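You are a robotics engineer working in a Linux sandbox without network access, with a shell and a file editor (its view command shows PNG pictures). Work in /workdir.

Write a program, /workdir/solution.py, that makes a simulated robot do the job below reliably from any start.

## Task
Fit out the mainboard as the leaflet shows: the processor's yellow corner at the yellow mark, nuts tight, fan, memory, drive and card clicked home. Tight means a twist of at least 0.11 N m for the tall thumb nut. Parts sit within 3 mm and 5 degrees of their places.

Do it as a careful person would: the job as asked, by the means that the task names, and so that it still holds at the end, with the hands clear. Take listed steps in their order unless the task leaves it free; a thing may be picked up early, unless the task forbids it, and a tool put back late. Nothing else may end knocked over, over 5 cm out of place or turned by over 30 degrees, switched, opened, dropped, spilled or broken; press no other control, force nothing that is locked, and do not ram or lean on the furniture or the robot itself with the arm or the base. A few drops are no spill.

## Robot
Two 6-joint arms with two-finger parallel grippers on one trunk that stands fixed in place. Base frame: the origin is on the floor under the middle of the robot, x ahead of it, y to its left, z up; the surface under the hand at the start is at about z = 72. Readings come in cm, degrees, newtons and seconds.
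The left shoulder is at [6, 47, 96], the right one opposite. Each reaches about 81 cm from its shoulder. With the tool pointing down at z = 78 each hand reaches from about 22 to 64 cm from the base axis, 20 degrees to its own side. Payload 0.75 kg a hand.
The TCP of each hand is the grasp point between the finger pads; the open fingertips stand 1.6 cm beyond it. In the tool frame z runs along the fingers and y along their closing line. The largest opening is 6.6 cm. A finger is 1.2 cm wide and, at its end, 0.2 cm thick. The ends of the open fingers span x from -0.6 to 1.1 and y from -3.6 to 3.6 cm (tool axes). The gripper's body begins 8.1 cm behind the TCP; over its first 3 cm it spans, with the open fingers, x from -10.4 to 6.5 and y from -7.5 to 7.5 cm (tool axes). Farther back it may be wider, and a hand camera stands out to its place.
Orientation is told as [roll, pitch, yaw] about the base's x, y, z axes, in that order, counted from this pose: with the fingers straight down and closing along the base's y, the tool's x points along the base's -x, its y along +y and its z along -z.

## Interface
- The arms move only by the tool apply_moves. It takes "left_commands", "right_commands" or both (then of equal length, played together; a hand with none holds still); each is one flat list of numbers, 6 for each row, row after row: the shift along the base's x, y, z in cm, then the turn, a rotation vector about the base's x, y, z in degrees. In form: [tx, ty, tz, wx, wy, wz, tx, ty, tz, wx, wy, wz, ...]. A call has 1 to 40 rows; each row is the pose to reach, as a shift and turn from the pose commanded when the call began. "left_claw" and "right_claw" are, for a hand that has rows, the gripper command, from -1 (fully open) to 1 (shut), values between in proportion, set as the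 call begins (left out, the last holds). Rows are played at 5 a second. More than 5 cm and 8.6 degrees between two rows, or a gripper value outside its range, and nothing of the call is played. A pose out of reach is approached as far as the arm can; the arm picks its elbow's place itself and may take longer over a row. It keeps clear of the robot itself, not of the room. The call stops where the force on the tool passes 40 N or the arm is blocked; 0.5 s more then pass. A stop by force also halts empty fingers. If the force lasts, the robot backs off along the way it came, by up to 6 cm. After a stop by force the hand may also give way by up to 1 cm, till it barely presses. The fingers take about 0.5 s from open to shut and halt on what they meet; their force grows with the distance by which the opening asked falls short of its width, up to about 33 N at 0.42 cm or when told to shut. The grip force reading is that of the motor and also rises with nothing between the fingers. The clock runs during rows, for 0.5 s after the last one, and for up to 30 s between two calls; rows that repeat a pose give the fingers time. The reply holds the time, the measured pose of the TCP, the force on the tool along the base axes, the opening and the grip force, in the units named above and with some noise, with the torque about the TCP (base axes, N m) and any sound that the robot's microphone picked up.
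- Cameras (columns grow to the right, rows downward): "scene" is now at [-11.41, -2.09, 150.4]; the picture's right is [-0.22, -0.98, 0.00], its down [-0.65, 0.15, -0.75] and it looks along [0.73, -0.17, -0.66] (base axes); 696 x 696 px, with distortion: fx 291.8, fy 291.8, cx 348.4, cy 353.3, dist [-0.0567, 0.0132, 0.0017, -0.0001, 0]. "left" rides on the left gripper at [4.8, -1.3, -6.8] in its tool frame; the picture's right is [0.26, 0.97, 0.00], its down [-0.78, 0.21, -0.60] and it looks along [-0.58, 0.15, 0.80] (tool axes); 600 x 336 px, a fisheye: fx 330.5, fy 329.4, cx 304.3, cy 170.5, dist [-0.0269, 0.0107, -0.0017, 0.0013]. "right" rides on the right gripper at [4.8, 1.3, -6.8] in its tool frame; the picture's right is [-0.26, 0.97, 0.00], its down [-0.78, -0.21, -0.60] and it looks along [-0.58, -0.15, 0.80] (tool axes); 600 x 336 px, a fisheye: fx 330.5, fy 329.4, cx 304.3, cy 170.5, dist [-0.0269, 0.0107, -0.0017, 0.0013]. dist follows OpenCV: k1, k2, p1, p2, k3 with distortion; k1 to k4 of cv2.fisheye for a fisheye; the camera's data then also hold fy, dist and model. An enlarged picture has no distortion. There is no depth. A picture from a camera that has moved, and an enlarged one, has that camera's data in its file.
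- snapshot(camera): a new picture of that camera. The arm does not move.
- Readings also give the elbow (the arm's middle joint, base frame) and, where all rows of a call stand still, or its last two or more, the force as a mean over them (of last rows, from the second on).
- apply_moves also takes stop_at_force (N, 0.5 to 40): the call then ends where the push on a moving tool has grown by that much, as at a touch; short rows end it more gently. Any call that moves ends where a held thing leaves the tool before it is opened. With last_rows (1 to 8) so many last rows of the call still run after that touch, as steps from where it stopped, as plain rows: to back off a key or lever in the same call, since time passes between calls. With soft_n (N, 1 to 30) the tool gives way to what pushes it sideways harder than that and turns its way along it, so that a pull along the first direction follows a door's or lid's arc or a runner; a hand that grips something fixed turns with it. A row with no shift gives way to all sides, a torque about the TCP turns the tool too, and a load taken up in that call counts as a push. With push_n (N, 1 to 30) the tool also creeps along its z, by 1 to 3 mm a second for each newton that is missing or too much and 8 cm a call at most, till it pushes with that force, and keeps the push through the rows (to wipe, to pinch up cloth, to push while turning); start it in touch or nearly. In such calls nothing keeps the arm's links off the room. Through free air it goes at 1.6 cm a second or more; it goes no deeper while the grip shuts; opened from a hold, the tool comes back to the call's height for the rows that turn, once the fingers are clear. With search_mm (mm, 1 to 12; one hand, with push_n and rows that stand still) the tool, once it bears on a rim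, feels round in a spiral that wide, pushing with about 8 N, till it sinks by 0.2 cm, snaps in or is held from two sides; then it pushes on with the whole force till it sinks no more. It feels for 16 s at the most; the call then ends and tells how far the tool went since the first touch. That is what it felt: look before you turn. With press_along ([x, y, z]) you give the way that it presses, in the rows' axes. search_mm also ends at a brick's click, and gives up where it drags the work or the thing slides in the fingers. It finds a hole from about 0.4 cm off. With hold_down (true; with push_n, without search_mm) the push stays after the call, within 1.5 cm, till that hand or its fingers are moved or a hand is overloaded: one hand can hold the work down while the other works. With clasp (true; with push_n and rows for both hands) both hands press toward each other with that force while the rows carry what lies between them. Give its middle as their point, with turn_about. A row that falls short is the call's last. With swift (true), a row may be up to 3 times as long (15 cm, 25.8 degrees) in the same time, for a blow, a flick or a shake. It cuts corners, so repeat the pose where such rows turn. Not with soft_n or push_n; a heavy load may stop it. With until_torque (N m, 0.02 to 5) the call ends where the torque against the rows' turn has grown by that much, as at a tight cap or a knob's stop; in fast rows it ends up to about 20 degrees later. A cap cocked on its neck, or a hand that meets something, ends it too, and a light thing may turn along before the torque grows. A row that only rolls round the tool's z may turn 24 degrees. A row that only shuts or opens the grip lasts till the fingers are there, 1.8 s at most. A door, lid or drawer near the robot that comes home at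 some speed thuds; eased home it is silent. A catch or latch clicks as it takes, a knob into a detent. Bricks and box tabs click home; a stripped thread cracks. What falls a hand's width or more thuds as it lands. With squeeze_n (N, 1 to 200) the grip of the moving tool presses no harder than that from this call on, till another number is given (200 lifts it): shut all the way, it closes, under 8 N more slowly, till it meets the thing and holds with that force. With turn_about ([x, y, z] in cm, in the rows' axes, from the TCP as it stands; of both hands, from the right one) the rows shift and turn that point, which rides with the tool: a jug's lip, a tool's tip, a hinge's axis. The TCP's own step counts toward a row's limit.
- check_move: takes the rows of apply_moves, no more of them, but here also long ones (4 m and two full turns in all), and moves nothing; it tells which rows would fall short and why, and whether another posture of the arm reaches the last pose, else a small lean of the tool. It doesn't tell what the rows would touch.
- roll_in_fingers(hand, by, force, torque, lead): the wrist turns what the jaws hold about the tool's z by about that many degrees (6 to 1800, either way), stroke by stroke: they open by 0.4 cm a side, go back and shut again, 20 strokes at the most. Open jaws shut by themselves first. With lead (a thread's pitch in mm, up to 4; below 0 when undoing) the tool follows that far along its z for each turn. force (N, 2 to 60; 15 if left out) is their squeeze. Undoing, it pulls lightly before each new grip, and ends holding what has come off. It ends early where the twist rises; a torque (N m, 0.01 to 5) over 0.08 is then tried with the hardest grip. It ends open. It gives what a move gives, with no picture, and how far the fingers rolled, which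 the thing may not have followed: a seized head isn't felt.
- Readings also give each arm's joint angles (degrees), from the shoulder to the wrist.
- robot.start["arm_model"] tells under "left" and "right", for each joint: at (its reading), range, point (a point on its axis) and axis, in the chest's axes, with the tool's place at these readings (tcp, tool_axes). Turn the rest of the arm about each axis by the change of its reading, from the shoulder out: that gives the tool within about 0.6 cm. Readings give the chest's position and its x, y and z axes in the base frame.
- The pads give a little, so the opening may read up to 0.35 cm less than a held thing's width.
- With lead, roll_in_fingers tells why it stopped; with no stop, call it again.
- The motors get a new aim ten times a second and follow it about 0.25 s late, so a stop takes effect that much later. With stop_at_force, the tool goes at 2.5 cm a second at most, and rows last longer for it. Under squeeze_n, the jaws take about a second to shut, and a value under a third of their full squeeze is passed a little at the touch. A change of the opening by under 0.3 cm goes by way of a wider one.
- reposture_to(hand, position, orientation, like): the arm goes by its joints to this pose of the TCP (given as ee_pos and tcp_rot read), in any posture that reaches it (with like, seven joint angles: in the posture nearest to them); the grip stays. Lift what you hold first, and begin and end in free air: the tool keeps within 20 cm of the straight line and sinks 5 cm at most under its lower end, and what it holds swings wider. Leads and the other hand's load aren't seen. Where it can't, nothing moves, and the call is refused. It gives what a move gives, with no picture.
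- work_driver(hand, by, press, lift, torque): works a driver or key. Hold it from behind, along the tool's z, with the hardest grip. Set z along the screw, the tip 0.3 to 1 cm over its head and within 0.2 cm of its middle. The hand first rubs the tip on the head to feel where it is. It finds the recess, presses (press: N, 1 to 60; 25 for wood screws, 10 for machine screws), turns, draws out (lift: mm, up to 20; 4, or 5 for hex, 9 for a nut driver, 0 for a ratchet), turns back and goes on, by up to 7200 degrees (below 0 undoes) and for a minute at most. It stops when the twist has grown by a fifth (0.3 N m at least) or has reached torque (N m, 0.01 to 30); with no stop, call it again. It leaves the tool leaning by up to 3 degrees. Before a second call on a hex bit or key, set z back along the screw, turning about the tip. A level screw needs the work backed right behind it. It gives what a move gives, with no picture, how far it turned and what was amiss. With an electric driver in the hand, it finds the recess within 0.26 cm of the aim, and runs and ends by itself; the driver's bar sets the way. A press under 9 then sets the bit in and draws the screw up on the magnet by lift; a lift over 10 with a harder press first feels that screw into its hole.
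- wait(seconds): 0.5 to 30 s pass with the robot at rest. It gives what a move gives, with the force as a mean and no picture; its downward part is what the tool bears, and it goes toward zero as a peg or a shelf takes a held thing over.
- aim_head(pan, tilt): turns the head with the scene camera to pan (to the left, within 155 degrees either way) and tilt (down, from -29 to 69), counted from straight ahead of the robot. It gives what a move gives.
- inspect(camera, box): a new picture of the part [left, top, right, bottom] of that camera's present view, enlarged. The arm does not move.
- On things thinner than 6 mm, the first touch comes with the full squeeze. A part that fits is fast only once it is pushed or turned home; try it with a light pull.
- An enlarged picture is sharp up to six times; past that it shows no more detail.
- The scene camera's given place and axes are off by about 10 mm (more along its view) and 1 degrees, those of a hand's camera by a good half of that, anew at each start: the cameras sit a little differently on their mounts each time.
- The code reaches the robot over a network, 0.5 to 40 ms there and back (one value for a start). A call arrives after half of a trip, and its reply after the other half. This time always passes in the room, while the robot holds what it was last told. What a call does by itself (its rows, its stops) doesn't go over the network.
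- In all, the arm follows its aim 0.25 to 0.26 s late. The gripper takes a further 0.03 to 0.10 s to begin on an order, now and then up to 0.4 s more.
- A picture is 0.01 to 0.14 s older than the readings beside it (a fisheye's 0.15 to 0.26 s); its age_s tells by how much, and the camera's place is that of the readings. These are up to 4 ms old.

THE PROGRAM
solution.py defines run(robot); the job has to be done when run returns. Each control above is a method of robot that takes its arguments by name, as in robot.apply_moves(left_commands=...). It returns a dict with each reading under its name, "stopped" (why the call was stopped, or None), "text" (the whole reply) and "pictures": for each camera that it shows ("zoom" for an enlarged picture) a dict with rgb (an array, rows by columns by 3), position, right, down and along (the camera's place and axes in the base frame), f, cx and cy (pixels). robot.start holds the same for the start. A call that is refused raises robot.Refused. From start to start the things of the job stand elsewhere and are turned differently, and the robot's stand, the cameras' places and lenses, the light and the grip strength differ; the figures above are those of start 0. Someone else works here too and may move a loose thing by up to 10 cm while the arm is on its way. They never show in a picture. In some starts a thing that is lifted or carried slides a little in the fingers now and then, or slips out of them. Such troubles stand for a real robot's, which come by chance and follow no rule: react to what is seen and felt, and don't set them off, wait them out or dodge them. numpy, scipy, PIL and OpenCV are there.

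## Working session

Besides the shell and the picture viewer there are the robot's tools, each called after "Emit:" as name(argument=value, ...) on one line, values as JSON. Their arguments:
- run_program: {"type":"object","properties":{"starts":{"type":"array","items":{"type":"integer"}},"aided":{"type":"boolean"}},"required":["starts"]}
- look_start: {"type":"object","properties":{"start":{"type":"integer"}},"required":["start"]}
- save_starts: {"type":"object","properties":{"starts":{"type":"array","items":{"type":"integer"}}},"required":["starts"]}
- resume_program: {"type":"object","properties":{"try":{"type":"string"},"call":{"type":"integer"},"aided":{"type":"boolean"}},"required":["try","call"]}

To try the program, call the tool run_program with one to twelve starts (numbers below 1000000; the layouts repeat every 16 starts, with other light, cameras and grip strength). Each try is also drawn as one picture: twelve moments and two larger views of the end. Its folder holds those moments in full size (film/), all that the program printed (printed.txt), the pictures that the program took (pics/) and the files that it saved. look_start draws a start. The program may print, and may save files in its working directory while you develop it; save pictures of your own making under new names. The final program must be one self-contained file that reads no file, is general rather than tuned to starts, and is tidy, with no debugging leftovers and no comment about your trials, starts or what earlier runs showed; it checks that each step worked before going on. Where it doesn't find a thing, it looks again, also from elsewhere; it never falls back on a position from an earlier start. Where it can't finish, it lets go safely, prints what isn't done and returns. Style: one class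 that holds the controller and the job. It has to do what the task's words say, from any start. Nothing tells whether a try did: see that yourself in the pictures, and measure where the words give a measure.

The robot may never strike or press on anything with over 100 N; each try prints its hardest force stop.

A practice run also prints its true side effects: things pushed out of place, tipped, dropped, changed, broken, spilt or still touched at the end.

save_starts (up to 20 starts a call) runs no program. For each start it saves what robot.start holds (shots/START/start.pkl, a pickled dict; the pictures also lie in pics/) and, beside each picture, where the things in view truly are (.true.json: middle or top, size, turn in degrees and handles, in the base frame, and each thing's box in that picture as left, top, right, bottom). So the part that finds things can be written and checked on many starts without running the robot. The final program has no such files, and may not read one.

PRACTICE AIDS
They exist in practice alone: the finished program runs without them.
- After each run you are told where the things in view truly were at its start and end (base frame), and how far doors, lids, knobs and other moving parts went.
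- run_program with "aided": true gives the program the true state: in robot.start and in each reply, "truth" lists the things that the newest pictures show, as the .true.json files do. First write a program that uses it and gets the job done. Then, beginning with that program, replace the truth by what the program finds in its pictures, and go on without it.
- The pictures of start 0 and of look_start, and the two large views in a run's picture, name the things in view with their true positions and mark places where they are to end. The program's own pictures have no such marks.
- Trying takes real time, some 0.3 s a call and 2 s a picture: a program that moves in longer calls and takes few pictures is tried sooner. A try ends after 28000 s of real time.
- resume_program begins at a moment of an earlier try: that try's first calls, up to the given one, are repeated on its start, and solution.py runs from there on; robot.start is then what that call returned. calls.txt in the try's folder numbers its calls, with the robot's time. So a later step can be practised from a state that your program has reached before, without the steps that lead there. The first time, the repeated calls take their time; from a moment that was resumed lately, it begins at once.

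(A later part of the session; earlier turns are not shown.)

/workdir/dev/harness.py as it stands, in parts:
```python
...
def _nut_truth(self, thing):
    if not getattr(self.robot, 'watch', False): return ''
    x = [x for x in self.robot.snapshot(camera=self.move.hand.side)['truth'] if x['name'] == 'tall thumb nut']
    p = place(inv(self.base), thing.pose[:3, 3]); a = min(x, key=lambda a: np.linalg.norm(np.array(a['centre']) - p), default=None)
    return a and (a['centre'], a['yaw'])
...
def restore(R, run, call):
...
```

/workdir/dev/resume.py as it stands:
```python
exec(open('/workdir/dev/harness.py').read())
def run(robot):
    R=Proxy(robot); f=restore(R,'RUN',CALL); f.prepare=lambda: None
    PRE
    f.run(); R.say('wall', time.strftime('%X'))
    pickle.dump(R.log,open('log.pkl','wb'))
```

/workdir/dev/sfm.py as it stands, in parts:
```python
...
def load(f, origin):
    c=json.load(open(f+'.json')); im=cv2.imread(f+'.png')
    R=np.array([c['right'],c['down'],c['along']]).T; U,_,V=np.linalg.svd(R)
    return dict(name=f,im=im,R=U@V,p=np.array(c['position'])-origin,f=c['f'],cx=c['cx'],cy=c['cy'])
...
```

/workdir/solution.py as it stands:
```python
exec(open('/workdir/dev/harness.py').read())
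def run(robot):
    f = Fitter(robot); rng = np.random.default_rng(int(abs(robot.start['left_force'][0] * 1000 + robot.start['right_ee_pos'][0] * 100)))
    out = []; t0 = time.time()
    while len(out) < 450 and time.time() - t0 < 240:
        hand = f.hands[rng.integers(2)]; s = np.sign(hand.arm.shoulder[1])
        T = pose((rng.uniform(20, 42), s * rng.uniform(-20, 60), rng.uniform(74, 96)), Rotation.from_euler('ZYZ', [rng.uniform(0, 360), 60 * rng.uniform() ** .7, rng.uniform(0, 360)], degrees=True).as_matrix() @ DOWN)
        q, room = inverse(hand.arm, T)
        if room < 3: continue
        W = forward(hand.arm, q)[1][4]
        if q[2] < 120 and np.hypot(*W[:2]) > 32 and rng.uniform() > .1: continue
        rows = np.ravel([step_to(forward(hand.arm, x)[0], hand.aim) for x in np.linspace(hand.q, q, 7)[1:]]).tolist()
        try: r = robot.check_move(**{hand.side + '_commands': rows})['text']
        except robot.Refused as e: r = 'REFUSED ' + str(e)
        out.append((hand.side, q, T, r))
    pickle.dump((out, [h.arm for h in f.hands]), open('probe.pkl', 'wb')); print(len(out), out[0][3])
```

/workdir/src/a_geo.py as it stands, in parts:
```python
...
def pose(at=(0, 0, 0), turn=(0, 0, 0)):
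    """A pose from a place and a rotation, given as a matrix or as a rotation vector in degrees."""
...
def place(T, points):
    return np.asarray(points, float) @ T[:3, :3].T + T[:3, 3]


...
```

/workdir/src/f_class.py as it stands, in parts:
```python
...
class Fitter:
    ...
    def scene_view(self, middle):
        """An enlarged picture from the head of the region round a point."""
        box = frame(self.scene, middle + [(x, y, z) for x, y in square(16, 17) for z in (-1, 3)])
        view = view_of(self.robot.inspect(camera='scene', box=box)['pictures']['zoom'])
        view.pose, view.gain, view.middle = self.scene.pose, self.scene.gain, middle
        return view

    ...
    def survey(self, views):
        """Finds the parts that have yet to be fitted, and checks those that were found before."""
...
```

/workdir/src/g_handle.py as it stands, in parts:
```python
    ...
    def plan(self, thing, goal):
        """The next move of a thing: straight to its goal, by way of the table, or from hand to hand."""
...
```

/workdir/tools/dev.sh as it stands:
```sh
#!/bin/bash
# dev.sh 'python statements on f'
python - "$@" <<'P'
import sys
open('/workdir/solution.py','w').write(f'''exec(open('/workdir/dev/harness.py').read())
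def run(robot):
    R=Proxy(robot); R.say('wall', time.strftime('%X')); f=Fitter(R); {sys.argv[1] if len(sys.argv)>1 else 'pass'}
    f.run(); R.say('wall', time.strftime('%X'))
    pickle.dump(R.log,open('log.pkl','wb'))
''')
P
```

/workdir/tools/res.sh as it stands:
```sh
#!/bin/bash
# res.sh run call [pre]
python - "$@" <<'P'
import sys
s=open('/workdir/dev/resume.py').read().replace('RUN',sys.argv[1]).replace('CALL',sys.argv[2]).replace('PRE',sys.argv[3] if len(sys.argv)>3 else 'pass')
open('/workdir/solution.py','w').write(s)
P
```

```bash
cd /workdir; export OMP_NUM_THREADS=1 OPENBLAS_NUM_THREADS=1; grep -n "inspect" runs/045_start63/calls.txt | tail -8 | cut -c1-140; ls runs/045_start63/pics/*.png | tail -12; cat > dev/t74.py <<'P'
exec(open('/workdir/dev/harness.py').read())
def pic(f): c=json.load(open(f[:-4]+'.json')); c['rgb']=cv2.imread(f)[...,::-1]; return c
os.chdir('/tmp')
class R: 
    def say(s,*a): print(*a,flush=True)
R=R(); f=restore(R,'045_start63',105)
Zs=[p for p in sorted(glob.glob('/workdir/runs/045_start63/pics/*zoom.png'))]
sc=[p for p in Zs if np.linalg.norm(np.array(json.load(open(p[:-4]+'.json'))['position'])[2]-150)<8]
print(sc[-5:]); Zs=sc[-4:]
R.inspect=lambda camera,box: dict(pictures={'zoom':pic(Zs.pop(0))})
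t=f.move.thing; t.done=False; t.near=np.r_[t.pose[:2,3],KIT_TOP]; t.pose=None
t0=time.time(); f.survey([f.scene_view(m) for m in REGIONS]); print(time.time()-t0, place(t.pose,t.form.centre))
log=pickle.load(open('/workdir/runs/045_start63/log.pkl','rb'))
print([x for x in log[128][2]['truth'] if 'nut' in x['name'] or 'mainb' in x['name']])
P
timeout 500 python dev/t74.py
```

```text
176:176 656.2 s inspect
177:177 656.3 s inspect
178:178 656.3 s inspect
179:179 686.3 s inspect
194:194 839.0 s inspect
195:195 839.1 s inspect
196:196 839.1 s inspect
197:197 869.1 s inspect
runs/045_start63/pics/220_left.png
runs/045_start63/pics/224_right.png
runs/045_start63/pics/227_left.png
runs/045_start63/pics/231_right.png
runs/045_start63/pics/235_zoom.png
runs/045_start63/pics/236_zoom.png
runs/045_start63/pics/237_zoom.png
runs/045_start63/pics/238_zoom.png
runs/045_start63/pics/241_left.png
runs/045_start63/pics/245_right.png
runs/045_start63/pics/248_left.png
runs/045_start63/pics/252_right.png
['/workdir/runs/045_start63/pics/217_zoom.png', '/workdir/runs/045_start63/pics/235_zoom.png', '/workdir/runs/045_start63/pics/236_zoom.png', '/workdir/runs/045_start63/pics/237_zoom.png', '/workdir/runs/045_start63/pics/238_zoom.png']
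check nut 0.47
check nut 0.3
check nut 0.28
check fan 0.33
check stick 0.32
check stick 0.33
check drive 0.4
check card 0.3
search nut [-3.   0.   1.2] 1 0 0.0
search nut [-3.   0.   1.2] 1 12 0.06
search nut [-3.   0.   1.2] 1 0 0.0
search nut [-3.   0.   1.2] 1 12 0.42
found [5.2  5.37 5.3 ] [ 126.91    0.93 -126.92]
8.530821800231934 [3.3  5.34 5.3 ]
[{'name': 'tall thumb nut', 'centre': [29.7, 16.6, 72.8], 'size': [1.6, 1.6, 3.8], 'yaw': -7.0, 'tilt': 90, 'foot_top_z': [71.8, 73.8]}, {'name': 'tall thumb nut', 'centre': [34.5, 21.2, 75.1], 'size': [1.6, 1.6, 3.8], 'yaw': -90.0, 'tilt': 0, 'foot_top_z': [73.2, 77.0]}, {'name': 'tall thumb nut', 'centre': [48.6, 2.4, 77.3], 'size': [1.6, 1.6, 3.8], 'yaw': -89.0, 'tilt': 90, 'foot_top_z': [76.2, 78.5]}, {'name': 'tall thumb nut', 'centre': [37.4, 29.1, 75.1], 'size': [1.6, 1.6, 3.8], 'yaw': -177.0, 'tilt': 0, 'foot_top_z': [73.2, 77.0]}]
```

```bash
cd /workdir; export OMP_NUM_THREADS=1 OPENBLAS_NUM_THREADS=1; cat >> dev/t74.py <<'P'
m=f.plan(t,t.kind.places[0]); print(m.cost,m.hand.side,m.grasp.pitch,m.grasp.shift,m.last,len(m.passes))
P
timeout 500 python dev/t74.py | tail -1; tools/res.sh 045_start63 105 "R.watch=True; f.only=[]; f.screw_down(f.move.thing)"; cat solution.py
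```

```text
14.858798631021575 left 20 0 False 0
exec(open('/workdir/dev/harness.py').read())
def run(robot):
    R=Proxy(robot); f=restore(R,'045_start63',105); f.prepare=lambda: None
    R.watch=True; f.only=[]; f.screw_down(f.move.thing)
    f.run(); R.say('wall', time.strftime('%X'))
    pickle.dump(R.log,open('log.pkl','wb'))
```

Emit:
resume_program(try="045_start63", call=105, aided=true)

```text
start 63: the program ran to its end; ended at 389 s after 123 calls; force stops 0; side effects: none; picture: runs/047_start63/film.png
truly, at the start (base frame, cm): processor middle [42.0, 16.0, 74.4], turned -90.0 degrees; finned heatsink middle [38.5, 39.2, 74.0], turned 24.0 degrees; tall thumb nut middle [29.7, 16.6, 72.8], turned -7.0 degrees; tall thumb nut middle [34.5, 21.2, 75.1], turned -90.0 degrees; tall thumb nut middle [37.1, 25.6, 75.1], turned 23.0 degrees; tall thumb nut middle [37.4, 29.1, 75.1], turned -177.0 degrees; white heatsink fan middle [50.5, 16.0, 73.9], turned -90.0 degrees; red memory stick middle [34.9, -26.5, 75.0], turned -180.0 degrees; red memory stick middle [39.9, -26.5, 75.0], turned -180.0 degrees; plug-in drive middle [37.5, -38.0, 75.0], turned -90.0 degrees; graphics card middle [48.8, -27.0, 76.7], turned -90.0 degrees; test mainboard middle [45.3, -3.0, 75.6], turned -90.0 degrees; blue kit board middle [43.5, -3.0, 73.2], turned -90.0 degrees; mainboard leaflet middle [69.0, 9.1, 85.7], turned -92.0 degrees
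truly, at the end (base frame, cm): finned heatsink middle [48.0, -1.5, 77.5], turned 90.0 degrees; tall thumb nut middle [29.7, 16.6, 72.8], turned -7.0 degrees; tall thumb nut middle [34.5, 21.2, 75.1], turned -90.0 degrees; tall thumb nut middle [51.0, 2.4, 78.4], turned 6.0 degrees; tall thumb nut middle [37.4, 29.1, 75.1], turned -177.0 degrees; white heatsink fan middle [50.5, 16.0, 73.9], turned -90.0 degrees; red memory stick middle [34.9, -26.5, 75.0], turned -180.0 degrees; red memory stick middle [39.9, -26.5, 75.0], turned -180.0 degrees; plug-in drive middle [37.5, -38.0, 75.0], turned -90.0 degrees; graphics card middle [48.8, -27.0, 76.7], turned -90.0 degrees; laptop battery middle [33.0, -64.0, 72.8], turned -89.0 degrees; solid state drive middle [42.0, -60.0, 72.7], turned -92.0 degrees; blue brush middle [32.0, 71.3, 72.3], turned -82.0 degrees; blue parts tray middle [37.5, -71.0, 72.9], turned -90.0 degrees; plastic spudger middle [36.0, 71.0, 72.2], turned -94.0 degrees; solid state drive middle [42.0, -71.5, 72.7], turned -87.0 degrees
Not fitted: nut, nut, nut, fan, stick, stick, drive, card
```

```bash
cd /workdir; grep -v "    follow" runs/047_start63/log.txt | cut -c1-230
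```

```text
[105 222s] stance 161 left [120  18 204] 5.6 [44. 57. 49.  6. 56.  5.]
[105 222s] stance 60 left [135  18 180] 6.6 [45. 57. 50. -0. 54.  0.]
[105 222s] stance 40 left [120  18 180] 7.6 [ 44.  57.  49.   6.  56. -19.]
[105 222s] stance 28 left [135  18 180] 8.7 [45. 57. 50. -0. 54.  0.]
[107 225s] learn 0.85 1426 [ 0.15 -0.09 -0.08 -0.51 -0.42 -0.15]
[112 231s] stroke 38 29 twist -0.093 astray [ 0.11 -0.19  0.28] [-0.08  0.08 -0.31] [-0.04 -0.04  0.  ] tilt 0 1.47 33.4 ([50.9, 2.3, 78.8], -122.0)
[116 236s] stroke 38 57 twist -0.049 astray [ 0.09 -0.1   0.07] [-0.02  0.09 -0.1 ] [-0.06 -0.04  0.  ] tilt 0 1.45 33.1 ([50.9, 2.3, 78.8], -149.0)
[120 240s] stroke 38 86 twist -0.045 astray [ 0.05 -0.23  0.21] [-0.06  0.15 -0.24] [-0.05 -0.04  0.  ] tilt 0 1.44 32.5 ([50.9, 2.3, 78.8], -178.0)
[124 244s] stroke 38 114 twist -0.049 astray [ 0.04 -0.17  0.17] [-0.04  0.06 -0.24] [-0.05 -0.04  0.  ] tilt 0 1.44 33.0 ([50.9, 2.3, 78.8], 153.0)
[128 248s] stroke 38 141 twist -0.057 astray [ 0.09 -0.22  0.21] [-0.05  0.11 -0.23] [-0.06 -0.04  0.  ] tilt 0 1.45 32.7 ([50.9, 2.3, 78.8], 124.0)
[133 257s] stroke 322 464 twist 0.024 astray [-0.12  0.2   0.03] [ 0.08 -0.11 -0.11] [-0.05 -0.04  0.  ] tilt 13 1.67 10.8 ([50.9, 2.3, 78.8], 179.0)
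[137 266s] stroke 322 787 twist -0.01 astray [0.02 0.04 0.12] [ 0.   -0.11 -0.21] [-0.05 -0.06  0.  ] tilt 13 1.66 10.6 ([50.9, 2.3, 78.7], -152.0)
[141 275s] stroke 322 1109 twist 0.047 astray [-0.07 -0.03  0.21] [ 0.1  -0.07 -0.18] [-0.04 -0.08  0.  ] tilt 13 1.68 11.1 ([50.9, 2.3, 78.6], -123.0)
[145 284s] stroke 322 1432 twist -0.003 astray [ 0.   -0.1   0.29] [ 0.06 -0.06 -0.27] [-0.04 -0.08  0.  ] tilt 13 1.68 10.3 ([50.9, 2.3, 78.6], -92.0)
[153 300s] stroke 322 1754 twist 0.012 astray [-0.02 -0.13  0.35] [-0.03 -0.01 -0.01] [-0.03 -0.07  0.  ] tilt 13 1.76 10.1 ([50.9, 2.3, 78.5], -66.0)
[157 309s] stroke 322 2077 twist 0.01 astray [-0.04  0.01 -0.08] [-0.03 -0.    0.1 ] [-0.03 -0.06  0.  ] tilt 13 1.78 10.7 ([50.9, 2.3, 78.4], -36.0)
[161 314s] stroke 103 2177 twist -0.033 astray [ 0.01 -0.14 -0.12] [-0.06  0.05  0.21] [-0.03 -0.02  0.  ] tilt 8 1.62 12.4 ([50.9, 2.3, 78.4], -129.0)
[166 320s] stroke 38 2205 twist -0.057 astray [ 0.01 -0.11 -0.04] [-0.06  0.06  0.01] [-0.06 -0.04  0.  ] tilt 0 1.47 32.9 ([50.9, 2.3, 78.4], -155.0)
[170 324s] stroke 38 2232 twist -0.044 astray [-0.11 -0.03 -0.19] [ 0.02 -0.1   0.16] [-0.06 -0.03  0.  ] tilt 0 1.47 32.5 ([50.9, 2.3, 78.4], 180.0)
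[174 328s] stroke 38 2259 twist -0.038 astray [-0.12 -0.06 -0.07] [-0.02 -0.07  0.03] [-0.06 -0.03  0.  ] tilt 1 1.46 33.6 ([50.9, 2.3, 78.4], 153.0)
[178 333s] stroke 38 2287 twist -0.029 astray [ 0.01 -0.16  0.22] [-0.03  0.09 -0.26] [-0.05 -0.03  0.  ] tilt 0 1.46 33.4 ([50.9, 2.3, 78.4], 124.0)
[182 337s] stroke 38 2315 twist -0.042 astray [ 0.03 -0.13  0.13] [-0.06  0.1  -0.15] [-0.05 -0.03  0.  ] tilt 0 1.46 32.9 ([50.9, 2.3, 78.4], 95.0)
[186 341s] stroke 38 2343 twist -0.004 astray [-0.04 -0.09 -0.1 ] [ 0.01 -0.06  0.07] [-0.05 -0.03  0.  ] tilt 0 1.48 33.6 ([50.9, 2.3, 78.4], 67.0)
[190 346s] stroke 38 2370 twist 0.025 astray [-0.04 -0.11  0.05] [-0.01  0.03 -0.04] [-0.06 -0.04  0.  ] tilt 0 1.48 33.2 ([50.9, 2.3, 78.4], 40.0)
[194 350s] stroke 38 2397 twist 0.026 astray [-0.01 -0.12  0.08] [-0.02 -0.05 -0.09] [-0.04 -0.03  0.  ] tilt 0 1.47 32.5 ([50.9, 2.3, 78.4], 26.0)
[198 354s] stroke 38 2424 twist 0.154 astray [ 0.02 -0.11  0.07] [-0.04 -0.   -0.09] [-0.03 -0.02  0.  ] tilt 0 1.48 33.4 ([50.9, 2.3, 78.4], 13.0)
[202 358s] stroke 38 2451 twist 0.167 astray [-0.01 -0.17 -0.  ] [ 0.01 -0.02 -0.  ] [-0.05 -0.02  0.  ] tilt 0 1.46 33.2 ([50.9, 2.3, 78.4], 10.0)
[206 362s] stroke 38 2478 twist 0.148 astray [ 0.09 -0.22  0.25] [-0.05  0.07 -0.17] [-0.02 -0.01  0.  ] tilt 0 1.5 32.9 ([50.9, 2.3, 78.4], 9.0)
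[210 367s] stroke 38 2505 twist 0.214 astray [ 0.02 -0.13  0.11] [-0.03 -0.05 -0.06] [-0.03 -0.01  0.  ] tilt 0 1.47 33.0 ([50.9, 2.3, 78.4], 8.0)
[214 371s] stroke 38 2532 twist 0.209 astray [ 0.06 -0.15  0.17] [-0.02  0.04 -0.14] [-0.03 -0.01  0.  ] tilt 0 1.44 33.2 ([51.0, 2.3, 78.4], 7.0)
[218 375s] stroke 38 2559 twist 0.14 astray [ 0.07 -0.22  0.21] [-0.03  0.07 -0.14] [-0.03 -0.01  0.  ] tilt 0 1.46 33.1 ([51.0, 2.4, 78.4], 7.0)
[222 379s] stroke 38 2586 twist 0.162 astray [-0.01 -0.09 -0.02] [-0.03 -0.07  0.05] [-0.01  0.    0.  ] tilt 0 1.46 32.5 ([51.0, 2.4, 78.4], 6.0)
[224 383s] screw 2586 2586 [-0.15 -0.14 -0.14 -0.13 -0.14 -0.1  -0.07 -0.07  0.06  0.07  0.05  0.12  0.11  0.04  0.06]
[228 389s] wall 09:34:40
```

```bash
cd /workdir
tools/dev.sh "f.cap=2600"; cat solution.py
```

```text
exec(open('/workdir/dev/harness.py').read())
def run(robot):
    R=Proxy(robot); R.say('wall', time.strftime('%X')); f=Fitter(R); f.cap=2600
    f.run(); R.say('wall', time.strftime('%X'))
    pickle.dump(R.log,open('log.pkl','wb'))
```

Emit:
run_program(starts=[35,44,79,37])

```text
start 35: the program ran to its end; ended at 1463 s after 800 calls; force stops 0; side effects: none; picture: runs/048_start35/film.png
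truly, at the start (base frame, cm): processor middle [37.0, 16.0, 74.4], turned -90.0 degrees; finned heatsink middle [45.8, 36.6, 74.5], turned -30.0 degrees; tall thumb nut middle [32.5, 12.5, 75.1], turned 167.0 degrees; tall thumb nut middle [25.2, 19.0, 73.9], turned 167.0 degrees; tall thumb nut middle [31.6, 25.9, 75.1], turned 144.0 degrees; tall thumb nut middle [33.0, 37.1, 73.9], turned -74.0 degrees; white heatsink fan middle [45.5, 16.0, 73.9], turned -90.0 degrees; red memory stick middle [29.9, -26.5, 75.0], turned 180.0 degrees; red memory stick middle [34.9, -26.5, 75.0], turned 180.0 degrees; plug-in drive middle [32.5, -38.0, 75.0], turned -90.0 degrees; graphics card middle [43.8, -27.0, 76.7], turned -90.0 degrees; test mainboard middle [40.3, -3.0, 75.6], turned -90.0 degrees; blue kit board middle [38.5, -3.0, 73.2], turned -90.0 degrees; mainboard leaflet middle [64.3, 7.6, 85.7], turned -89.0 degrees
truly, at the end (base frame, cm): finned heatsink middle [42.9, -1.6, 77.5], turned 90.0 degrees; tall thumb nut middle [45.9, -5.4, 78.5], turned -100.0 degrees; tall thumb nut middle [39.9, -5.5, 78.4], turned -9.0 degrees; tall thumb nut middle [39.9, 2.3, 78.4], turned -12.0 degrees; tall thumb nut middle [45.9, 2.4, 78.5], turned 146.0 degrees; white heatsink fan middle [42.9, -1.6, 79.2], turned -90.0 degrees; red memory stick middle [41.9, -12.1, 77.2], turned -90.0 degrees; red memory stick middle [41.9, -9.7, 77.2], turned -90.0 degrees; plug-in drive middle [32.3, -9.0, 77.2], turned -91.0 degrees; graphics card middle [32.8, 0.5, 78.9], turned -90.0 degrees; laptop battery middle [28.0, -64.0, 72.8], turned -89.0 degrees; solid state drive middle [37.0, -60.0, 72.7], turned -92.0 degrees; blue brush middle [27.0, 71.3, 72.3], turned -82.0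 degrees; plastic spudger middle [31.0, 71.0, 72.2], turned -94.0 degrees; blue parts tray middle [32.5, -71.0, 72.9], turned -90.0 degrees; alcohol pad middle [39.0, 70.0, 73.4], turned -90.0 degrees
Fitting the processor: the processor doesn't go home
Tightening a nut: 'truth'
Tightening a nut: 'truth'
Tightening a nut: 'truth'
Tightening a nut: 'truth'
Tightening a nut: 'truth'
Tightening a nut: 'truth'
Tightening a nut: 'truth'
Tightening a nut: 'truth'
Tightening a nut: 'truth'
Tightening a nut: 'truth'
The twist of a nut reads 0.00 N m at the most.
Tightening a nut: 'truth'
Tightening a nut: 'truth'
Tightening a nut: 'truth'
Tightening a nut: 'truth'
Tightening a nut: 'truth'
Tightening a nut: 'truth'
Tightening a nut: 'truth'
Tightening a nut: 'truth'
Tightening a nut: 'truth'
Tightening a nut: 'truth'
The twist of a nut reads 0.00 N m at the most.
Tightening a nut: 'truth'
Tightening a nut: 'truth'
Tightening a nut: 'truth'
Tightening a nut: 'truth'
Tightening a nut: 'truth'
Tightening a nut: 'truth'
Tightening a nut: 'truth'
Tightening a nut: 'truth'
Tightening a nut: 'truth'
Tightening a nut: 'truth'
The twist of a nut reads 0.00 N m at the most.
Tightening a nut: 'truth'
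Tightening a nut: 'truth'
Tightening a nut: 'truth'
Tightening a nut: 'truth'
Tightening a nut: 'truth'
Tightening a nut: 'truth'
Tightening a nut: 'truth'
Tightening a nut: 'truth'
Tightening a nut: 'truth'
Tightening a nut: 'truth'
The twist of a nut reads 0.00 N m at the most.
All parts are fitted.

start 44: the program ran to its end; ended at 1515 s after 834 calls; force stops 0; side effects: none; picture: runs/048_start44/film.png
truly, at the start (base frame, cm): processor middle [37.0, 1.0, 74.4], turned -90.0 degrees; finned heatsink middle [46.6, 15.3, 74.6], turned 15.0 degrees; tall thumb nut middle [24.7, 0.4, 73.9], turned 51.0 degrees; tall thumb nut middle [23.9, 7.8, 73.9], turned -114.0 degrees; tall thumb nut middle [32.7, 14.8, 75.1], turned -4.0 degrees; tall thumb nut middle [24.8, 17.5, 73.9], turned 79.0 degrees; white heatsink fan middle [44.1, 2.9, 73.9], turned 26.0 degrees; red memory stick middle [29.9, -41.5, 75.0], turned -180.0 degrees; red memory stick middle [34.9, -41.5, 75.0], turned -180.0 degrees; plug-in drive middle [32.5, -53.0, 75.0], turned -90.0 degrees; graphics card middle [43.8, -42.0, 76.7], turned -90.0 degrees; test mainboard middle [40.3, -18.0, 75.6], turned -90.0 degrees; blue kit board middle [38.5, -18.0, 73.2], turned -90.0 degrees; mainboard leaflet middle [66.0, -4.7, 85.7], turned -94.0 degrees
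truly, at the end (base frame, cm): finned heatsink middle [42.8, -16.5, 77.5], turned 90.0 degrees; tall thumb nut middle [45.8, -12.6, 78.4], turned 53.0 degrees; tall thumb nut middle [39.7, -20.4, 78.4], turned 172.0 degrees; tall thumb nut middle [45.7, -20.4, 78.4], turned 0.0 degrees; tall thumb nut middle [39.8, -12.6, 78.4], turned -67.0 degrees; white heatsink fan middle [42.8, -16.5, 79.2], turned 90.0 degrees; red memory stick middle [41.7, -27.1, 77.2], turned -90.0 degrees; red memory stick middle [41.7, -24.7, 77.2], turned -90.0 degrees; plug-in drive middle [32.1, -23.9, 77.2], turned -90.0 degrees; graphics card middle [32.7, -14.4, 78.9], turned -90.0 degrees; blue brush middle [27.0, 56.3, 72.3], turned -82.0 degrees; plastic spudger middle [31.0, 56.0, 72.2], turned -94.0 degrees; alcohol pad middle [39.0, 55.0, 73.4], turned -90.0 degrees; solid state drive middle [37.0, -75.0, 72.7], turned -92.0 degrees; blue kit board middle [38.5, -18.0, 73.2], turned -90.0 degrees; laptop battery middle [28.0, -79.0, 72.8], turned -89.0 degrees
Tightening a nut: 'truth'
Tightening a nut: 'truth'
Tightening a nut: 'truth'
Tightening a nut: 'truth'
Tightening a nut: 'truth'
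Tightening a nut: 'truth'
Tightening a nut: 'truth'
Tightening a nut: 'truth'
Tightening a nut: 'truth'
Tightening a nut: 'truth'
The twist of a nut reads 0.00 N m at the most.
Tightening a nut: 'truth'
Tightening a nut: 'truth'
Tightening a nut: 'truth'
Tightening a nut: 'truth'
Tightening a nut: 'truth'
Tightening a nut: 'truth'
Tightening a nut: 'truth'
Tightening a nut: 'truth'
Tightening a nut: 'truth'
Tightening a nut: 'truth'
The twist of a nut reads 0.00 N m at the most.
Tightening a nut: 'truth'
Tightening a nut: 'truth'
Tightening a nut: 'truth'
Tightening a nut: 'truth'
Tightening a nut: 'truth'
Tightening a nut: 'truth'
Tightening a nut: 'truth'
Tightening a nut: 'truth'
Tightening a nut: 'truth'
Tightening a nut: 'truth'
The twist of a nut reads 0.00 N m at the most.
Tightening a nut: 'truth'
Tightening a nut: 'truth'
Tightening a nut: 'truth'
Tightening a nut: 'truth'
Tightening a nut: 'truth'
Tightening a nut: 'truth'
Tightening a nut: 'truth'
Tightening a nut: 'truth'
Tightening a nut: 'truth'
Tightening a nut: 'truth'
The twist of a nut reads 0.00 N m at the most.
All parts are fitted.

start 79: the program ran to its end; ended at 693 s after 382 calls; force stops 1, the hardest at 40 N; side effects: none; picture: runs/048_start79/film.png
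truly, at the start (base frame, cm): processor middle [42.0, 16.0, 74.4], turned -90.0 degrees; finned heatsink middle [38.5, 39.2, 74.0], turned 24.0 degrees; tall thumb nut middle [29.7, 16.6, 72.8], turned -7.0 degrees; tall thumb nut middle [34.5, 21.2, 75.1], turned -90.0 degrees; tall thumb nut middle [37.1, 25.6, 75.1], turned 23.0 degrees; tall thumb nut middle [37.4, 29.1, 75.1], turned -177.0 degrees; white heatsink fan middle [50.5, 16.0, 73.9], turned -90.0 degrees; red memory stick middle [34.9, -26.5, 75.0], turned -180.0 degrees; red memory stick middle [39.9, -26.5, 75.0], turned -180.0 degrees; plug-in drive middle [37.5, -38.0, 75.0], turned -90.0 degrees; graphics card middle [48.8, -27.0, 76.7], turned -90.0 degrees; test mainboard middle [45.3, -3.0, 75.6], turned -90.0 degrees; blue kit board middle [43.5, -3.0, 73.2], turned -90.0 degrees; mainboard leaflet middle [69.0, 9.1, 85.7], turned -92.0 degrees; computer mouse middle [70.4, -30.9, 74.1], turned -94.0 degrees
truly, at the end (base frame, cm): finned heatsink middle [51.6, -1.7, 77.5], turned 120.0 degrees; tall thumb nut middle [29.7, 16.6, 72.8], turned -7.0 degrees; tall thumb nut middle [52.4, 3.2, 78.8], turned 36.0 degrees; tall thumb nut middle [37.1, 25.6, 75.1], turned 23.0 degrees; tall thumb nut middle [37.5, 29.1, 75.1], turned -174.0 degrees; white heatsink fan middle [50.5, 16.0, 73.9], turned -90.0 degrees; red memory stick middle [34.9, -26.5, 75.0], turned -180.0 degrees; red memory stick middle [39.9, -26.5, 75.0], turned -180.0 degrees; plug-in drive middle [37.5, -38.0, 75.0], turned -90.0 degrees; graphics card middle [48.8, -27.1, 76.7], turned -90.0 degrees; laptop battery middle [33.0, -64.0, 72.8], turned -89.0 degrees; solid state drive middle [42.0, -60.0, 72.7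], turned -92.0 degrees; blue brush middle [32.0, 71.3, 72.3], turned -82.0 degrees; plastic spudger middle [36.0, 71.0, 72.2], turned -94.0 degrees; blue parts tray middle [37.5, -71.0, 72.9], turned -90.0 degrees; alcohol pad middle [44.0, 70.0, 73.4], turned -90.0 degrees
Fitting the processor: the processor doesn't go home
Fitting the processor: out of reach
Fitting the processor: out of reach
Fitting the processor: the processor doesn't go home
Tightening a nut: 'truth'
Tightening a nut: 'truth'
Tightening a nut: 'truth'
Tightening a nut: 'truth'
Tightening a nut: 'truth'
Tightening a nut: 'truth'
Tightening a nut: the hand was stopped
Fitting the nut: the nut is off its stud
Fitting the nut: the nut doesn't go home
Fitting the nut: the nut doesn't go home
Fitting the nut: the nut doesn't go home
Fitting the nut: the nut doesn't go home
Fitting the nut: the nut doesn't go home
Giving up: 
Not fitted: nut, nut, nut, nut, fan, stick, stick, drive, card

start 37: the program ran to its end; ended at 257 s after 137 calls; force stops 0; side effects: none; picture: runs/048_start37/film.png
truly, at the start (base frame, cm): processor middle [47.0, 21.0, 74.4], turned -90.0 degrees; finned heatsink middle [49.9, 40.6, 74.6], turned -40.0 degrees; tall thumb nut middle [33.9, 15.9, 73.9], turned 9.0 degrees; tall thumb nut middle [43.8, 26.7, 75.1], turned -79.0 degrees; tall thumb nut middle [34.2, 28.4, 73.9], turned 176.0 degrees; tall thumb nut middle [33.9, 35.9, 73.9], turned 72.0 degrees; white heatsink fan middle [54.2, 20.9, 73.9], turned -113.0 degrees; red memory stick middle [39.9, -21.5, 75.0], turned -180.0 degrees; red memory stick middle [44.9, -21.5, 75.0], turned -180.0 degrees; plug-in drive middle [42.5, -33.0, 75.0], turned -90.0 degrees; graphics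 card middle [56.8, -24.5, 76.7], turned -124.0 degrees; test mainboard middle [50.3, 2.0, 75.6], turned -90.0 degrees; blue kit board middle [48.5, 2.0, 73.2], turned -90.0 degrees
truly, at the end (base frame, cm): processor middle [47.0, 21.1, 74.4], turned -89.0 degrees; finned heatsink middle [49.9, 40.6, 74.6], turned -40.0 degrees; tall thumb nut middle [33.9, 15.9, 73.9], turned 9.0 degrees; tall thumb nut middle [43.8, 26.7, 75.1], turned -79.0 degrees; tall thumb nut middle [34.2, 28.4, 73.9], turned 176.0 degrees; tall thumb nut middle [33.9, 35.9, 73.9], turned 72.0 degrees; white heatsink fan middle [54.2, 20.9, 73.9], turned -113.0 degrees; red memory stick middle [39.9, -21.5, 75.0], turned -180.0 degrees; red memory stick middle [44.9, -21.5, 75.0], turned -180.0 degrees; plug-in drive middle [42.5, -33.0, 75.0], turned -90.0 degrees; graphics card middle [56.8, -24.5, 76.7], turned -124.0 degrees; laptop battery middle [38.0, -59.0, 72.8], turned -89.0 degrees; solid state drive middle [47.0, -55.0, 72.7], turned -92.0 degrees; blue parts tray middle [42.5, -66.0, 72.9], turned -90.0 degrees; solid state drive middle [47.0, -66.5, 72.7], turned -87.0 degrees; blue brush middle [37.0, 76.3, 72.3], turned -82.0 degrees
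Fitting the processor: the processor doesn't go home
Fitting the processor: the processor doesn't go home
Fitting the processor: the processor doesn't go home
Fitting the processor: the processor doesn't go home
Fitting the processor: the processor doesn't go home
Fitting the processor: the processor doesn't go home
Giving up: 
Not fitted: processor, heatsink, nut, nut, nut, nut, fan, stick, stick, drive, card
```

```bash
cd /workdir; sed -i "s/if not getattr(self.robot, 'watch', False): return ''/if not self.robot.__dict__.get('watch'): return ''/" dev/harness.py; grep -v "    follow" runs/048_start37/log.txt | cut -c1-200 | sed -n '28,130p'
```

```text
[13 38s] learn 0.81 4952 [-0.    0.04 -0.07  0.32 -0.26  0.06]
[17 50s] learn 0.58 1095 [ 0.19  0.41  0.98 -0.05  0.57  0.13]
[18 50s] learn 0.75 3855 [-2.4  -1.57  0.2  -1.5   0.49 -0.72]
[20 56s] learn 0.74 4502 [-0.01  0.11  0.02 -0.02 -0.22  0.06]
[20 56s] checkpoint processor
[20 56s] PLAN processor left 5.1 pitch 30 0 skew 0.0 True []
[22 65s] sight processor False [(0.88, 0.22), (0.88, 0.21)] 439 [-0.12 -0.04  0.03 -0.18 -0.75  0.44]
[24 67s] sight processor False [(0.79, 0.2), (0.79, 0.2)] 786 [-0.07  0.05 -0.06 -1.44 -0.98  0.14]
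[25 70s] at grasp [-0.13  0.   -0.02  0.1   0.1  -0.27]
[26 71s] gap 3.64 29.5
[28 73s] sight processor False [(0.82, 0.25), (0.82, 0.25)] 730 [-0.03 -0.05  0.1   1.54 -2.76 -0.76]
[30 77s] learn 0.73 3456 [ 0.08  0.08  0.06 -0.01 -0.07  0.09]
[30 77s] sight processor True [(0.8, 0.17), (0.8, 0.17)] 733 [ 0.    0.02  0.01 -1.58 -0.58  0.18]
[32 81s] learn 0.74 1996 [-0.03 -0.04  0.02 -0.02  0.23 -0.09]
[32 81s] sight processor True [(0.78, 0.14), (0.78, 0.14)] 734 [-0.    0.   -0.   -0.65  0.16 -0.  ]
[37 91s] settled [ 0.03  0.07 -0.17  0.13 -0.01  0.34]
[37 91s] checkpoint lined
[38 93s] down 1 [-0.08  0.02 -0.2   0.67  0.15  0.26] [11.6, -5.2, 9.8]
[40 94s] learn 0.72 3158 [-0.03  0.03 -0.03  0.09 -0.13  0.08]
[40 94s] sight processor True [(0.83, 0.16), (0.83, 0.16)] 733 [ 0.   -0.    0.02 -0.31 -0.31  0.07]
[40 94s] sits [ 0.11 -0.05  0.27 -1.05 -0.27 -0.38]
[40 94s] sits [ 0.11 -0.05  0.27 -1.05 -0.27 -0.38]
[40 94s] MISHAP the processor doesn't go home
[41 96s] took over [-0.01 -0.03 -0.    0.    0.01  0.1 ]
[43 99s] took over [ 0.01 -0.03 -0.03  0.01  0.31  0.  ]
[45 101s] learn 0.75 3570 [ 0.02  0.06 -0.03  0.1  -0.04  0.06]
[45 101s] sight processor True [(0.8, 0.13), (0.8, 0.13)] 731 [ 0.    0.    0.01 -0.12  0.06 -0.07]
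[47 104s] learn 0.77 1842 [-0.03 -0.07  0.05 -0.07 -0.07 -0.12]
[47 104s] sight processor True [(0.78, 0.13), (0.78, 0.13)] 736 [-0.   -0.   -0.02 -0.53 -0.01  0.1 ]
[48 107s] settled [-0.07  0.01  0.06  0.02  0.   -0.13]
[48 107s] checkpoint lined
[49 108s] down 1 [ 0.01  0.05 -0.22  0.57 -0.    0.08] [10.6, -5.8, 8.0]
[51 110s] learn 0.71 2833 [-0.    0.01 -0.   -0.11  0.18  0.01]
[51 110s] sight processor True [(0.81, 0.14), (0.81, 0.14)] 731 [ 0.01 -0.    0.02  0.26 -0.04 -0.03]
[51 110s] sits [-0.04 -0.03  0.27 -0.13 -0.25 -0.2 ]
[51 110s] sits [-0.04 -0.03  0.27 -0.13 -0.25 -0.2 ]
[51 110s] MISHAP the processor doesn't go home
[52 112s] took over [-0.01  0.03 -0.08 -0.01  0.    0.  ]
[54 115s] took over [-0.02 -0.01  0.01 -0.02  0.22  0.  ]
[56 116s] learn 0.75 3648 [ 0.09 -0.    0.07  0.02 -0.17  0.07]
[56 116s] sight processor True [(0.79, 0.13), (0.79, 0.13)] 737 [ 0.    0.01  0.01  0.28 -0.62  0.05]
[58 120s] learn 0.71 1762 [-0.08  0.02 -0.03 -0.    0.41 -0.11]
[58 120s] sight processor True [(0.77, 0.12), (0.77, 0.12)] 736 [-0.01 -0.   -0.02 -0.41  0.47 -0.03]
[64 132s] settled [-0.07  0.04 -0.29 -0.01  0.31  0.08]
[64 132s] checkpoint lined
[65 134s] down 1 [-0.1  -0.   -0.23  0.13  0.47  0.18] [1.9, -0.3, 7.8]
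[67 135s] learn 0.73 3193 [ 0.01 -0.04 -0.02 -0.11 -0.05 -0.01]
[67 135s] sight processor True [(0.81, 0.13), (0.81, 0.13)] 730 [ 0.   -0.    0.03 -0.19  0.07  0.05]
[67 135s] sits [ 0.11 -0.05  0.28 -0.24 -0.47 -0.4 ]
[67 135s] sits [ 0.11 -0.05  0.28 -0.24 -0.47 -0.4 ]
[67 135s] MISHAP the processor doesn't go home
[68 137s] took over [-0.01 -0.01  0.02  0.09 -0.02  0.1 ]
[70 140s] took over [-0.02 -0.22 -0.03 -0.13  0.1   0.1 ]
[72 147s] down 1 [ 0.02 -0.12  0.02 -0.04  0.1  -0.06] [-6.0, 1.9, 7.1]
[79 156s] check processor 0.37
[79 156s] check heatsink 0.49
[79 156s] check nut 0.52
[79 156s] check nut 0.47
[79 156s] check nut 0.46
[79 156s] check nut 0.44
[79 156s] check fan 0.42
[79 156s] check stick 0.38
[79 156s] check stick 0.36
[79 156s] check drive 0.34
[79 156s] check card 0.31
[79 156s] PLAN processor left 5.2 pitch 30 0 skew 0.0 True []
[81 166s] sight processor False [(0.88, 0.23), (0.88, 0.23)] 497 [-0.2  -0.09 -0.01  0.49 -0.53  0.58]
[83 169s] sight processor False [(0.8, 0.21), (0.8, 0.21)] 711 [ 0.01 -0.04 -0.02 -1.9  -0.98  0.15]
[84 171s] at grasp [ 0.1  -0.11 -0.01 -0.18 -0.33 -0.01]
[85 172s] gap 3.62 30.1
[87 175s] sight processor False [(0.86, 0.27), (0.87, 0.28)] 594 [-0.03  0.02  0.05  1.47  2.57  0.21]
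[89 179s] learn 0.73 3380 [-0.    0.04  0.01 -0.02 -0.41  0.02]
[89 179s] sight processor True [(0.82, 0.17), (0.82, 0.17)] 595 [ 0.01  0.02  0.02 -1.54 -0.1   0.02]
[91 182s] learn 0.73 1769 [-0.   -0.03  0.01  0.1   0.29 -0.01]
[91 182s] sight processor True [(0.84, 0.16), (0.84, 0.16)] 595 [-0.   -0.01 -0.01 -0.58 -0.24  0.1 ]
[92 185s] settled [-0.03 -0.07 -0.    0.05 -0.01 -0.11]
[92 185s] checkpoint lined
[93 186s] down 1 [-0.22  0.13 -0.24  0.31  0.4  -0.08] [-14.3, 10.7, 5.5]
[95 188s] learn 0.72 3006 [ 0.04  0.02 -0.   -0.01 -0.21 -0.03]
[95 188s] sight processor True [(0.87, 0.16), (0.87, 0.16)] 594 [ 0.   -0.    0.03 -1.74  0.2  -0.09]
[95 188s] sits [ 0.33 -0.12  0.3  -2.17 -0.14 -0.11]
[95 188s] sits [ 0.33 -0.12  0.3  -2.17 -0.14 -0.11]
[95 188s] MISHAP the processor doesn't go home
[96 189s] took over [-0.01  0.03 -0.06 -0.01  0.02 -0.2 ]
[98 192s] took over [ 0.01 -0.05 -0.01  0.02  0.2  -0.1 ]
[100 195s] learn 0.75 3625 [-0.05  0.02 -0.    0.13  0.28  0.01]
[100 195s] sight processor True [(0.84, 0.15), (0.84, 0.15)] 595 [-0.   -0.01 -0.01 -0.75  0.07  0.06]
[102 198s] learn 0.75 1831 [ 0.06 -0.07  0.16 -0.04 -0.24 -0.03]
[102 198s] sight processor True [(0.82, 0.13), (0.82, 0.13)] 594 [ 0.    0.    0.01  0.55 -0.7   0.07]
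[109 212s] settled [-0.01  0.07 -0.27  0.04  0.03  0.18]
[109 212s] checkpoint lined
[110 214s] down 1 [-0.03  0.05  0.03  0.31 -0.06 -0.22] [-12.1, 7.0, 4.3]
[112 215s] learn 0.69 2875 [-0.05 -0.05 -0.16 -0.14  0.08  0.13]
[112 215s] sight processor True [(0.86, 0.14), (0.86, 0.14)] 593 [ 0.   -0.    0.09 -3.62 -0.37  0.15]
[112 215s] sits [ 0.01 -0.19  0.24 -3.96 -0.3   0.21]
[112 215s] sits [ 0.01 -0.19  0.24 -3.96 -0.3   0.21]
[112 215s] MISHAP the processor doesn't go home
[113 217s] took over [-0.05  0.01 -0.33 -0.02  0.26  0.  ]
[115 220s] took over [-0.   -0.14 -0.02 -0.    0.14 -0.1 ]
[117 222s] learn 0.75 3695 [-0.    0.07  0.05  0.09  0.17 -0.13]
[117 222s] sight processor True [(0.82, 0.12), (0.82, 0.12)] 592 [-0.   -0.   -0.   -1.25 -0.05 -0.07]
[119 224s] learn 0.75 1713 [-0.03  0.01  0.02  0.05  0.08  0.07]
[119 224s] sight processor True [(0.8, 0.12), (0.8, 0.12)] 595 [-0.   -0.    0.01 -0.61  0.38 -0.06]
```

```bash
cd /workdir; grep -v "    follow" runs/048_start79/log.txt | grep -v "^  \|^Trace\|^KeyErr\|^$" | cut -c1-200 | sed -n '28,125p'
```

```text
[17 50s] learn 0.69 1051 [ 0.37  0.17 -0.43  0.33  0.31 -0.42]
[18 50s] learn 0.78 5616 [ 0.68  0.57  0.37 -0.66 -0.85  0.85]
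[20 56s] learn 0.78 5162 [-0.07  0.02 -0.05 -0.11  0.16 -0.03]
[20 56s] checkpoint processor
[20 56s] PLAN processor left 4.4 pitch 25 0 skew 0.0 True []
[22 65s] sight processor False [(0.85, 0.25), (0.85, 0.25)] 484 [ 0.13 -0.03 -0.   -1.15 -0.53 -0.19]
[24 68s] sight processor False [(0.78, 0.18), (0.79, 0.18)] 711 [-0.03  0.    0.01 -0.36 -1.1   0.31]
[25 70s] at grasp [-0.02  0.17 -0.04  0.16  0.06  0.05]
[26 72s] gap 3.63 33.0
[28 74s] sight processor False [(0.8, 0.19), (0.81, 0.19)] 670 [-0.01  0.01 -0.01 -0.15 -0.71  0.02]
[30 78s] learn 0.76 4257 [-0.01 -0.    0.18  0.14 -0.02 -0.17]
[30 78s] sight processor True [(0.86, 0.15), (0.85, 0.15)] 667 [ 0.    0.   -0.   -0.09  0.08 -0.03]
[32 81s] learn 0.76 2199 [-0.06  0.04 -0.09  0.28  0.4  -0.07]
[32 81s] sight processor True [(0.8, 0.13), (0.8, 0.13)] 670 [-0.   -0.   -0.01  0.28 -0.02  0.05]
[39 95s] settled [-0.05 -0.04 -0.18  0.05  0.22  0.01]
[39 95s] checkpoint lined
[40 97s] down 1 [ 0.06  0.09  0.04  0.14  0.04 -0.12] [-13.1, 14.1, 4.3]
[42 98s] learn 0.71 3202 [-0.03  0.03 -0.09  0.08  0.03  0.08]
[42 98s] sight processor True [(0.87, 0.15), (0.87, 0.16)] 667 [ 0.    0.    0.08 -4.06 -0.85  0.36]
[42 98s] sits [-0.01 -0.12  0.14 -4.19 -0.83  0.46]
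[42 98s] sits [-0.01 -0.12  0.14 -4.19 -0.83  0.46]
[42 98s] MISHAP the processor doesn't go home
[43 100s] took over [ 0.05 -0.   -0.13 -0.21  0.27  0.2 ]
[45 103s] took over [ 0.28 -0.03 -0.04 -0.13  0.06  0.3 ]
[47 105s] learn 0.75 3855 [ 0.03  0.02 -0.02 -0.04 -0.08  0.01]
[47 105s] sight processor True [(0.67, 0.16), (0.81, 0.19)] 860 [ -0.    -0.02   0.04 -10.04  -1.09  -0.25]
[52 114s] learn 0.69 2157 [ 0.02 -0.09  0.13 -0.23  0.28  0.1 ]
[52 114s] sight processor True [(0.71, 0.13), (0.72, 0.12)] 815 [ 0.01 -0.02  0.15  0.85  2.26 -0.08]
[53 116s] apply_moves ['left hand out of reach, approached as far as the arm can: row 2 (row 2: joint 2 at its end (1 is at the shoulder); short by 0.6 cm and 1.0 degrees)']
[54 117s] took over [ 0.01 -0.1  -1.64  0.    1.28  0.1 ]
[54 117s] MISHAP out of reach
[55 118s] took over [-0.02 -0.25 -2.62 -0.    1.9   0.2 ]
[56 118s] took over [-0.01 -0.17  0.01 -0.01 -0.02  0.  ]
[57 120s] apply_moves ['left hand out of reach, approached as far as the arm can: row 5 (row 5: joint 2 at its end (1 is at the shoulder); short by 1.3 cm and 0.0 degrees)']
[58 121s] took over [-0.01 -0.18 -3.4   0.    2.26  0.3 ]
[58 121s] MISHAP out of reach
[59 122s] took over [ 0.01  0.2  -1.23  0.    1.15  0.  ]
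[60 122s] took over [ 0.04 -0.02 -0.    0.04  0.02  0.  ]
[62 129s] down 1 [ 0.02  0.06  0.09  0.15 -0.15 -0.01] [2.3, -2.2, 7.7]
[69 138s] check processor 0.3
[69 138s] check heatsink 0.33
[69 138s] check nut 0.48
[69 138s] check nut 0.47
[69 138s] check nut 0.32
[69 138s] check nut 0.25
[69 138s] check fan 0.36
[69 138s] check stick 0.35
[69 138s] check stick 0.32
[69 138s] check drive 0.39
[69 138s] check card 0.26
[69 138s] PLAN processor left 4.9 pitch -30 0 skew 0.0 True []
[71 149s] learn 0.74 2867 [-0.12 -0.04 -0.06 -0.14  0.17 -0.53]
[71 149s] sight processor True [(0.83, 0.18), (0.83, 0.18)] 517 [-0.01  0.05  0.04  0.7   0.8   0.35]
[73 152s] learn 0.79 5206 [ 0.07 -0.09  0.07 -0.12 -0.02  0.04]
[73 152s] sight processor True [(0.71, 0.29), (0.71, 0.3)] 787 [-0.04  0.13  0.03  0.11  0.62 -0.17]
[76 158s] at grasp [-0.01  0.01 -0.1   0.23 -0.08 -0.01]
[77 160s] gap 3.18 32.8
[79 162s] learn 0.83 3924 [ 0.02 -0.01 -0.05 -0.   -0.03 -0.04]
[79 162s] sight processor True [(0.74, 0.27), (0.74, 0.27)] 603 [ 0.03 -0.13 -0.09 -0.87 -0.93  0.73]
[81 166s] learn 0.76 3771 [-0.02  0.1  -0.05 -0.02  0.12  0.08]
[81 166s] sight processor True [(0.75, 0.28), (0.75, 0.29)] 584 [ 0.01 -0.03 -0.02 -0.01 -0.28  0.16]
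[83 170s] learn 0.79 3867 [-0.02  0.03 -0.01 -0.01  0.11  0.01]
[83 170s] sight processor True [(0.72, 0.27), (0.72, 0.27)] 606 [-0.01  0.04  0.03  0.16  0.18 -0.2 ]
[89 182s] settled [-0.16  0.17 -0.36  0.26  0.2   0.14]
[89 182s] checkpoint lined
[90 183s] down 1 [-0.12  0.12 -0.23  0.39  0.32  0.3 ] [-1.2, 1.4, 7.3]
[92 184s] learn 0.75 3796 [-0.04  0.   -0.02 -0.01  0.05  0.04]
[92 184s] sight processor True [(0.71, 0.25), (0.71, 0.25)] 569 [-0.01 -0.    0.    0.11 -0.07 -0.04]
[92 184s] sits [ 0.28 -0.08  0.27 -0.34 -0.5  -0.54]
[92 184s] sits [ 0.28 -0.08  0.27 -0.34 -0.5  -0.54]
[92 184s] MISHAP the processor doesn't go home
[93 186s] took over [ 0.    0.03 -0.13 -0.1   0.26  0.  ]
[95 189s] took over [-0.05 -0.01 -0.01  0.05  0.01  0.  ]
[97 191s] learn 0.78 3820 [ 0.09  0.01 -0.01  0.06 -0.19 -0.02]
[97 191s] sight processor True [(0.74, 0.26), (0.74, 0.26)] 579 [ 0.01 -0.03 -0.02 -0.25  0.21 -0.1 ]
[99 194s] learn 0.8 3816 [-0.04 -0.02 -0.08 -0.14  0.09 -0.05]
[99 194s] sight processor True [(0.69, 0.26), (0.7, 0.27)] 607 [ 0.    0.    0.    0.05 -0.31  0.33]
[104 204s] settled [-0.08  0.02  0.    0.06  0.14 -0.  ]
[104 204s] checkpoint lined
[105 206s] down 1 [-0.13  0.05 -0.03  0.39  0.09 -0.31] [10.6, -9.2, 4.8]
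[107 207s] learn 0.73 3747 [0.   0.01 0.06 0.04 0.1  0.1 ]
[107 207s] sight processor True [(0.7, 0.2), (0.7, 0.2)] 498 [-0.    0.06  0.03  0.09  0.57 -0.09]
[107 207s] sits [ 0.05 -0.02  0.01 -0.45  0.36  0.15]
[107 207s] sits [ 0.05 -0.02  0.01 -0.45  0.36  0.15]
[111 212s] learn 0.77 5004 [-0.03  0.01 -0.09 -0.05 -0.08 -0.1 ]
[111 212s] sight processor True [(0.71, 0.19), (0.71, 0.19)] 636 [-0.03  0.06  0.02  0.18 -0.24  0.3 ]
[111 212s] sits [ 0.02  0.03  0.02 -0.29  0.09  0.47]
[111 212s] checkpoint heatsink
[111 212s] PLAN heatsink left 3.7 pitch 25 0 skew 0.0 True []
[113 220s] sight heatsink False [(0.77, 0.28), (0.77, 0.29)] 1007 [ 0.23  0.22 -0.26  0.24 -1.73 -0.24]
[115 223s] sight heatsink False [(0.78, 0.27), (0.78, 0.27)] 1410 [ 0.02  0.07  0.02  0.49  0.05 -0.05]
[118 230s] at grasp [ 0.1   0.06 -0.03 -0.06  0.04  0.15]
[119 231s] gap 5.53 32.5
[121 233s] sight heatsink False [(0.74, 0.26), (0.74, 0.26)] 1231 [-0.04  0.01  0.02 -0.18 -0.18  0.07]
[123 240s] learn 0.9 6897 [-0.02  0.01 -0.05  0.23  0.1  -0.  ]
[123 240s] sight heatsink True [(0.78, 0.34), (0.78, 0.34)] 1079 [ 0.01  0.02  0.01  0.02 -0.07 -0.02]
[125 243s] learn 0.86 6332 [-0.01  0.01  0.   -0.1   0.01  0.04]
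[125 243s] sight heatsink True [(0.77, 0.32), (0.76, 0.29)] 1229 [ 0.    0.    0.    0.   -0.1   0.02]
```

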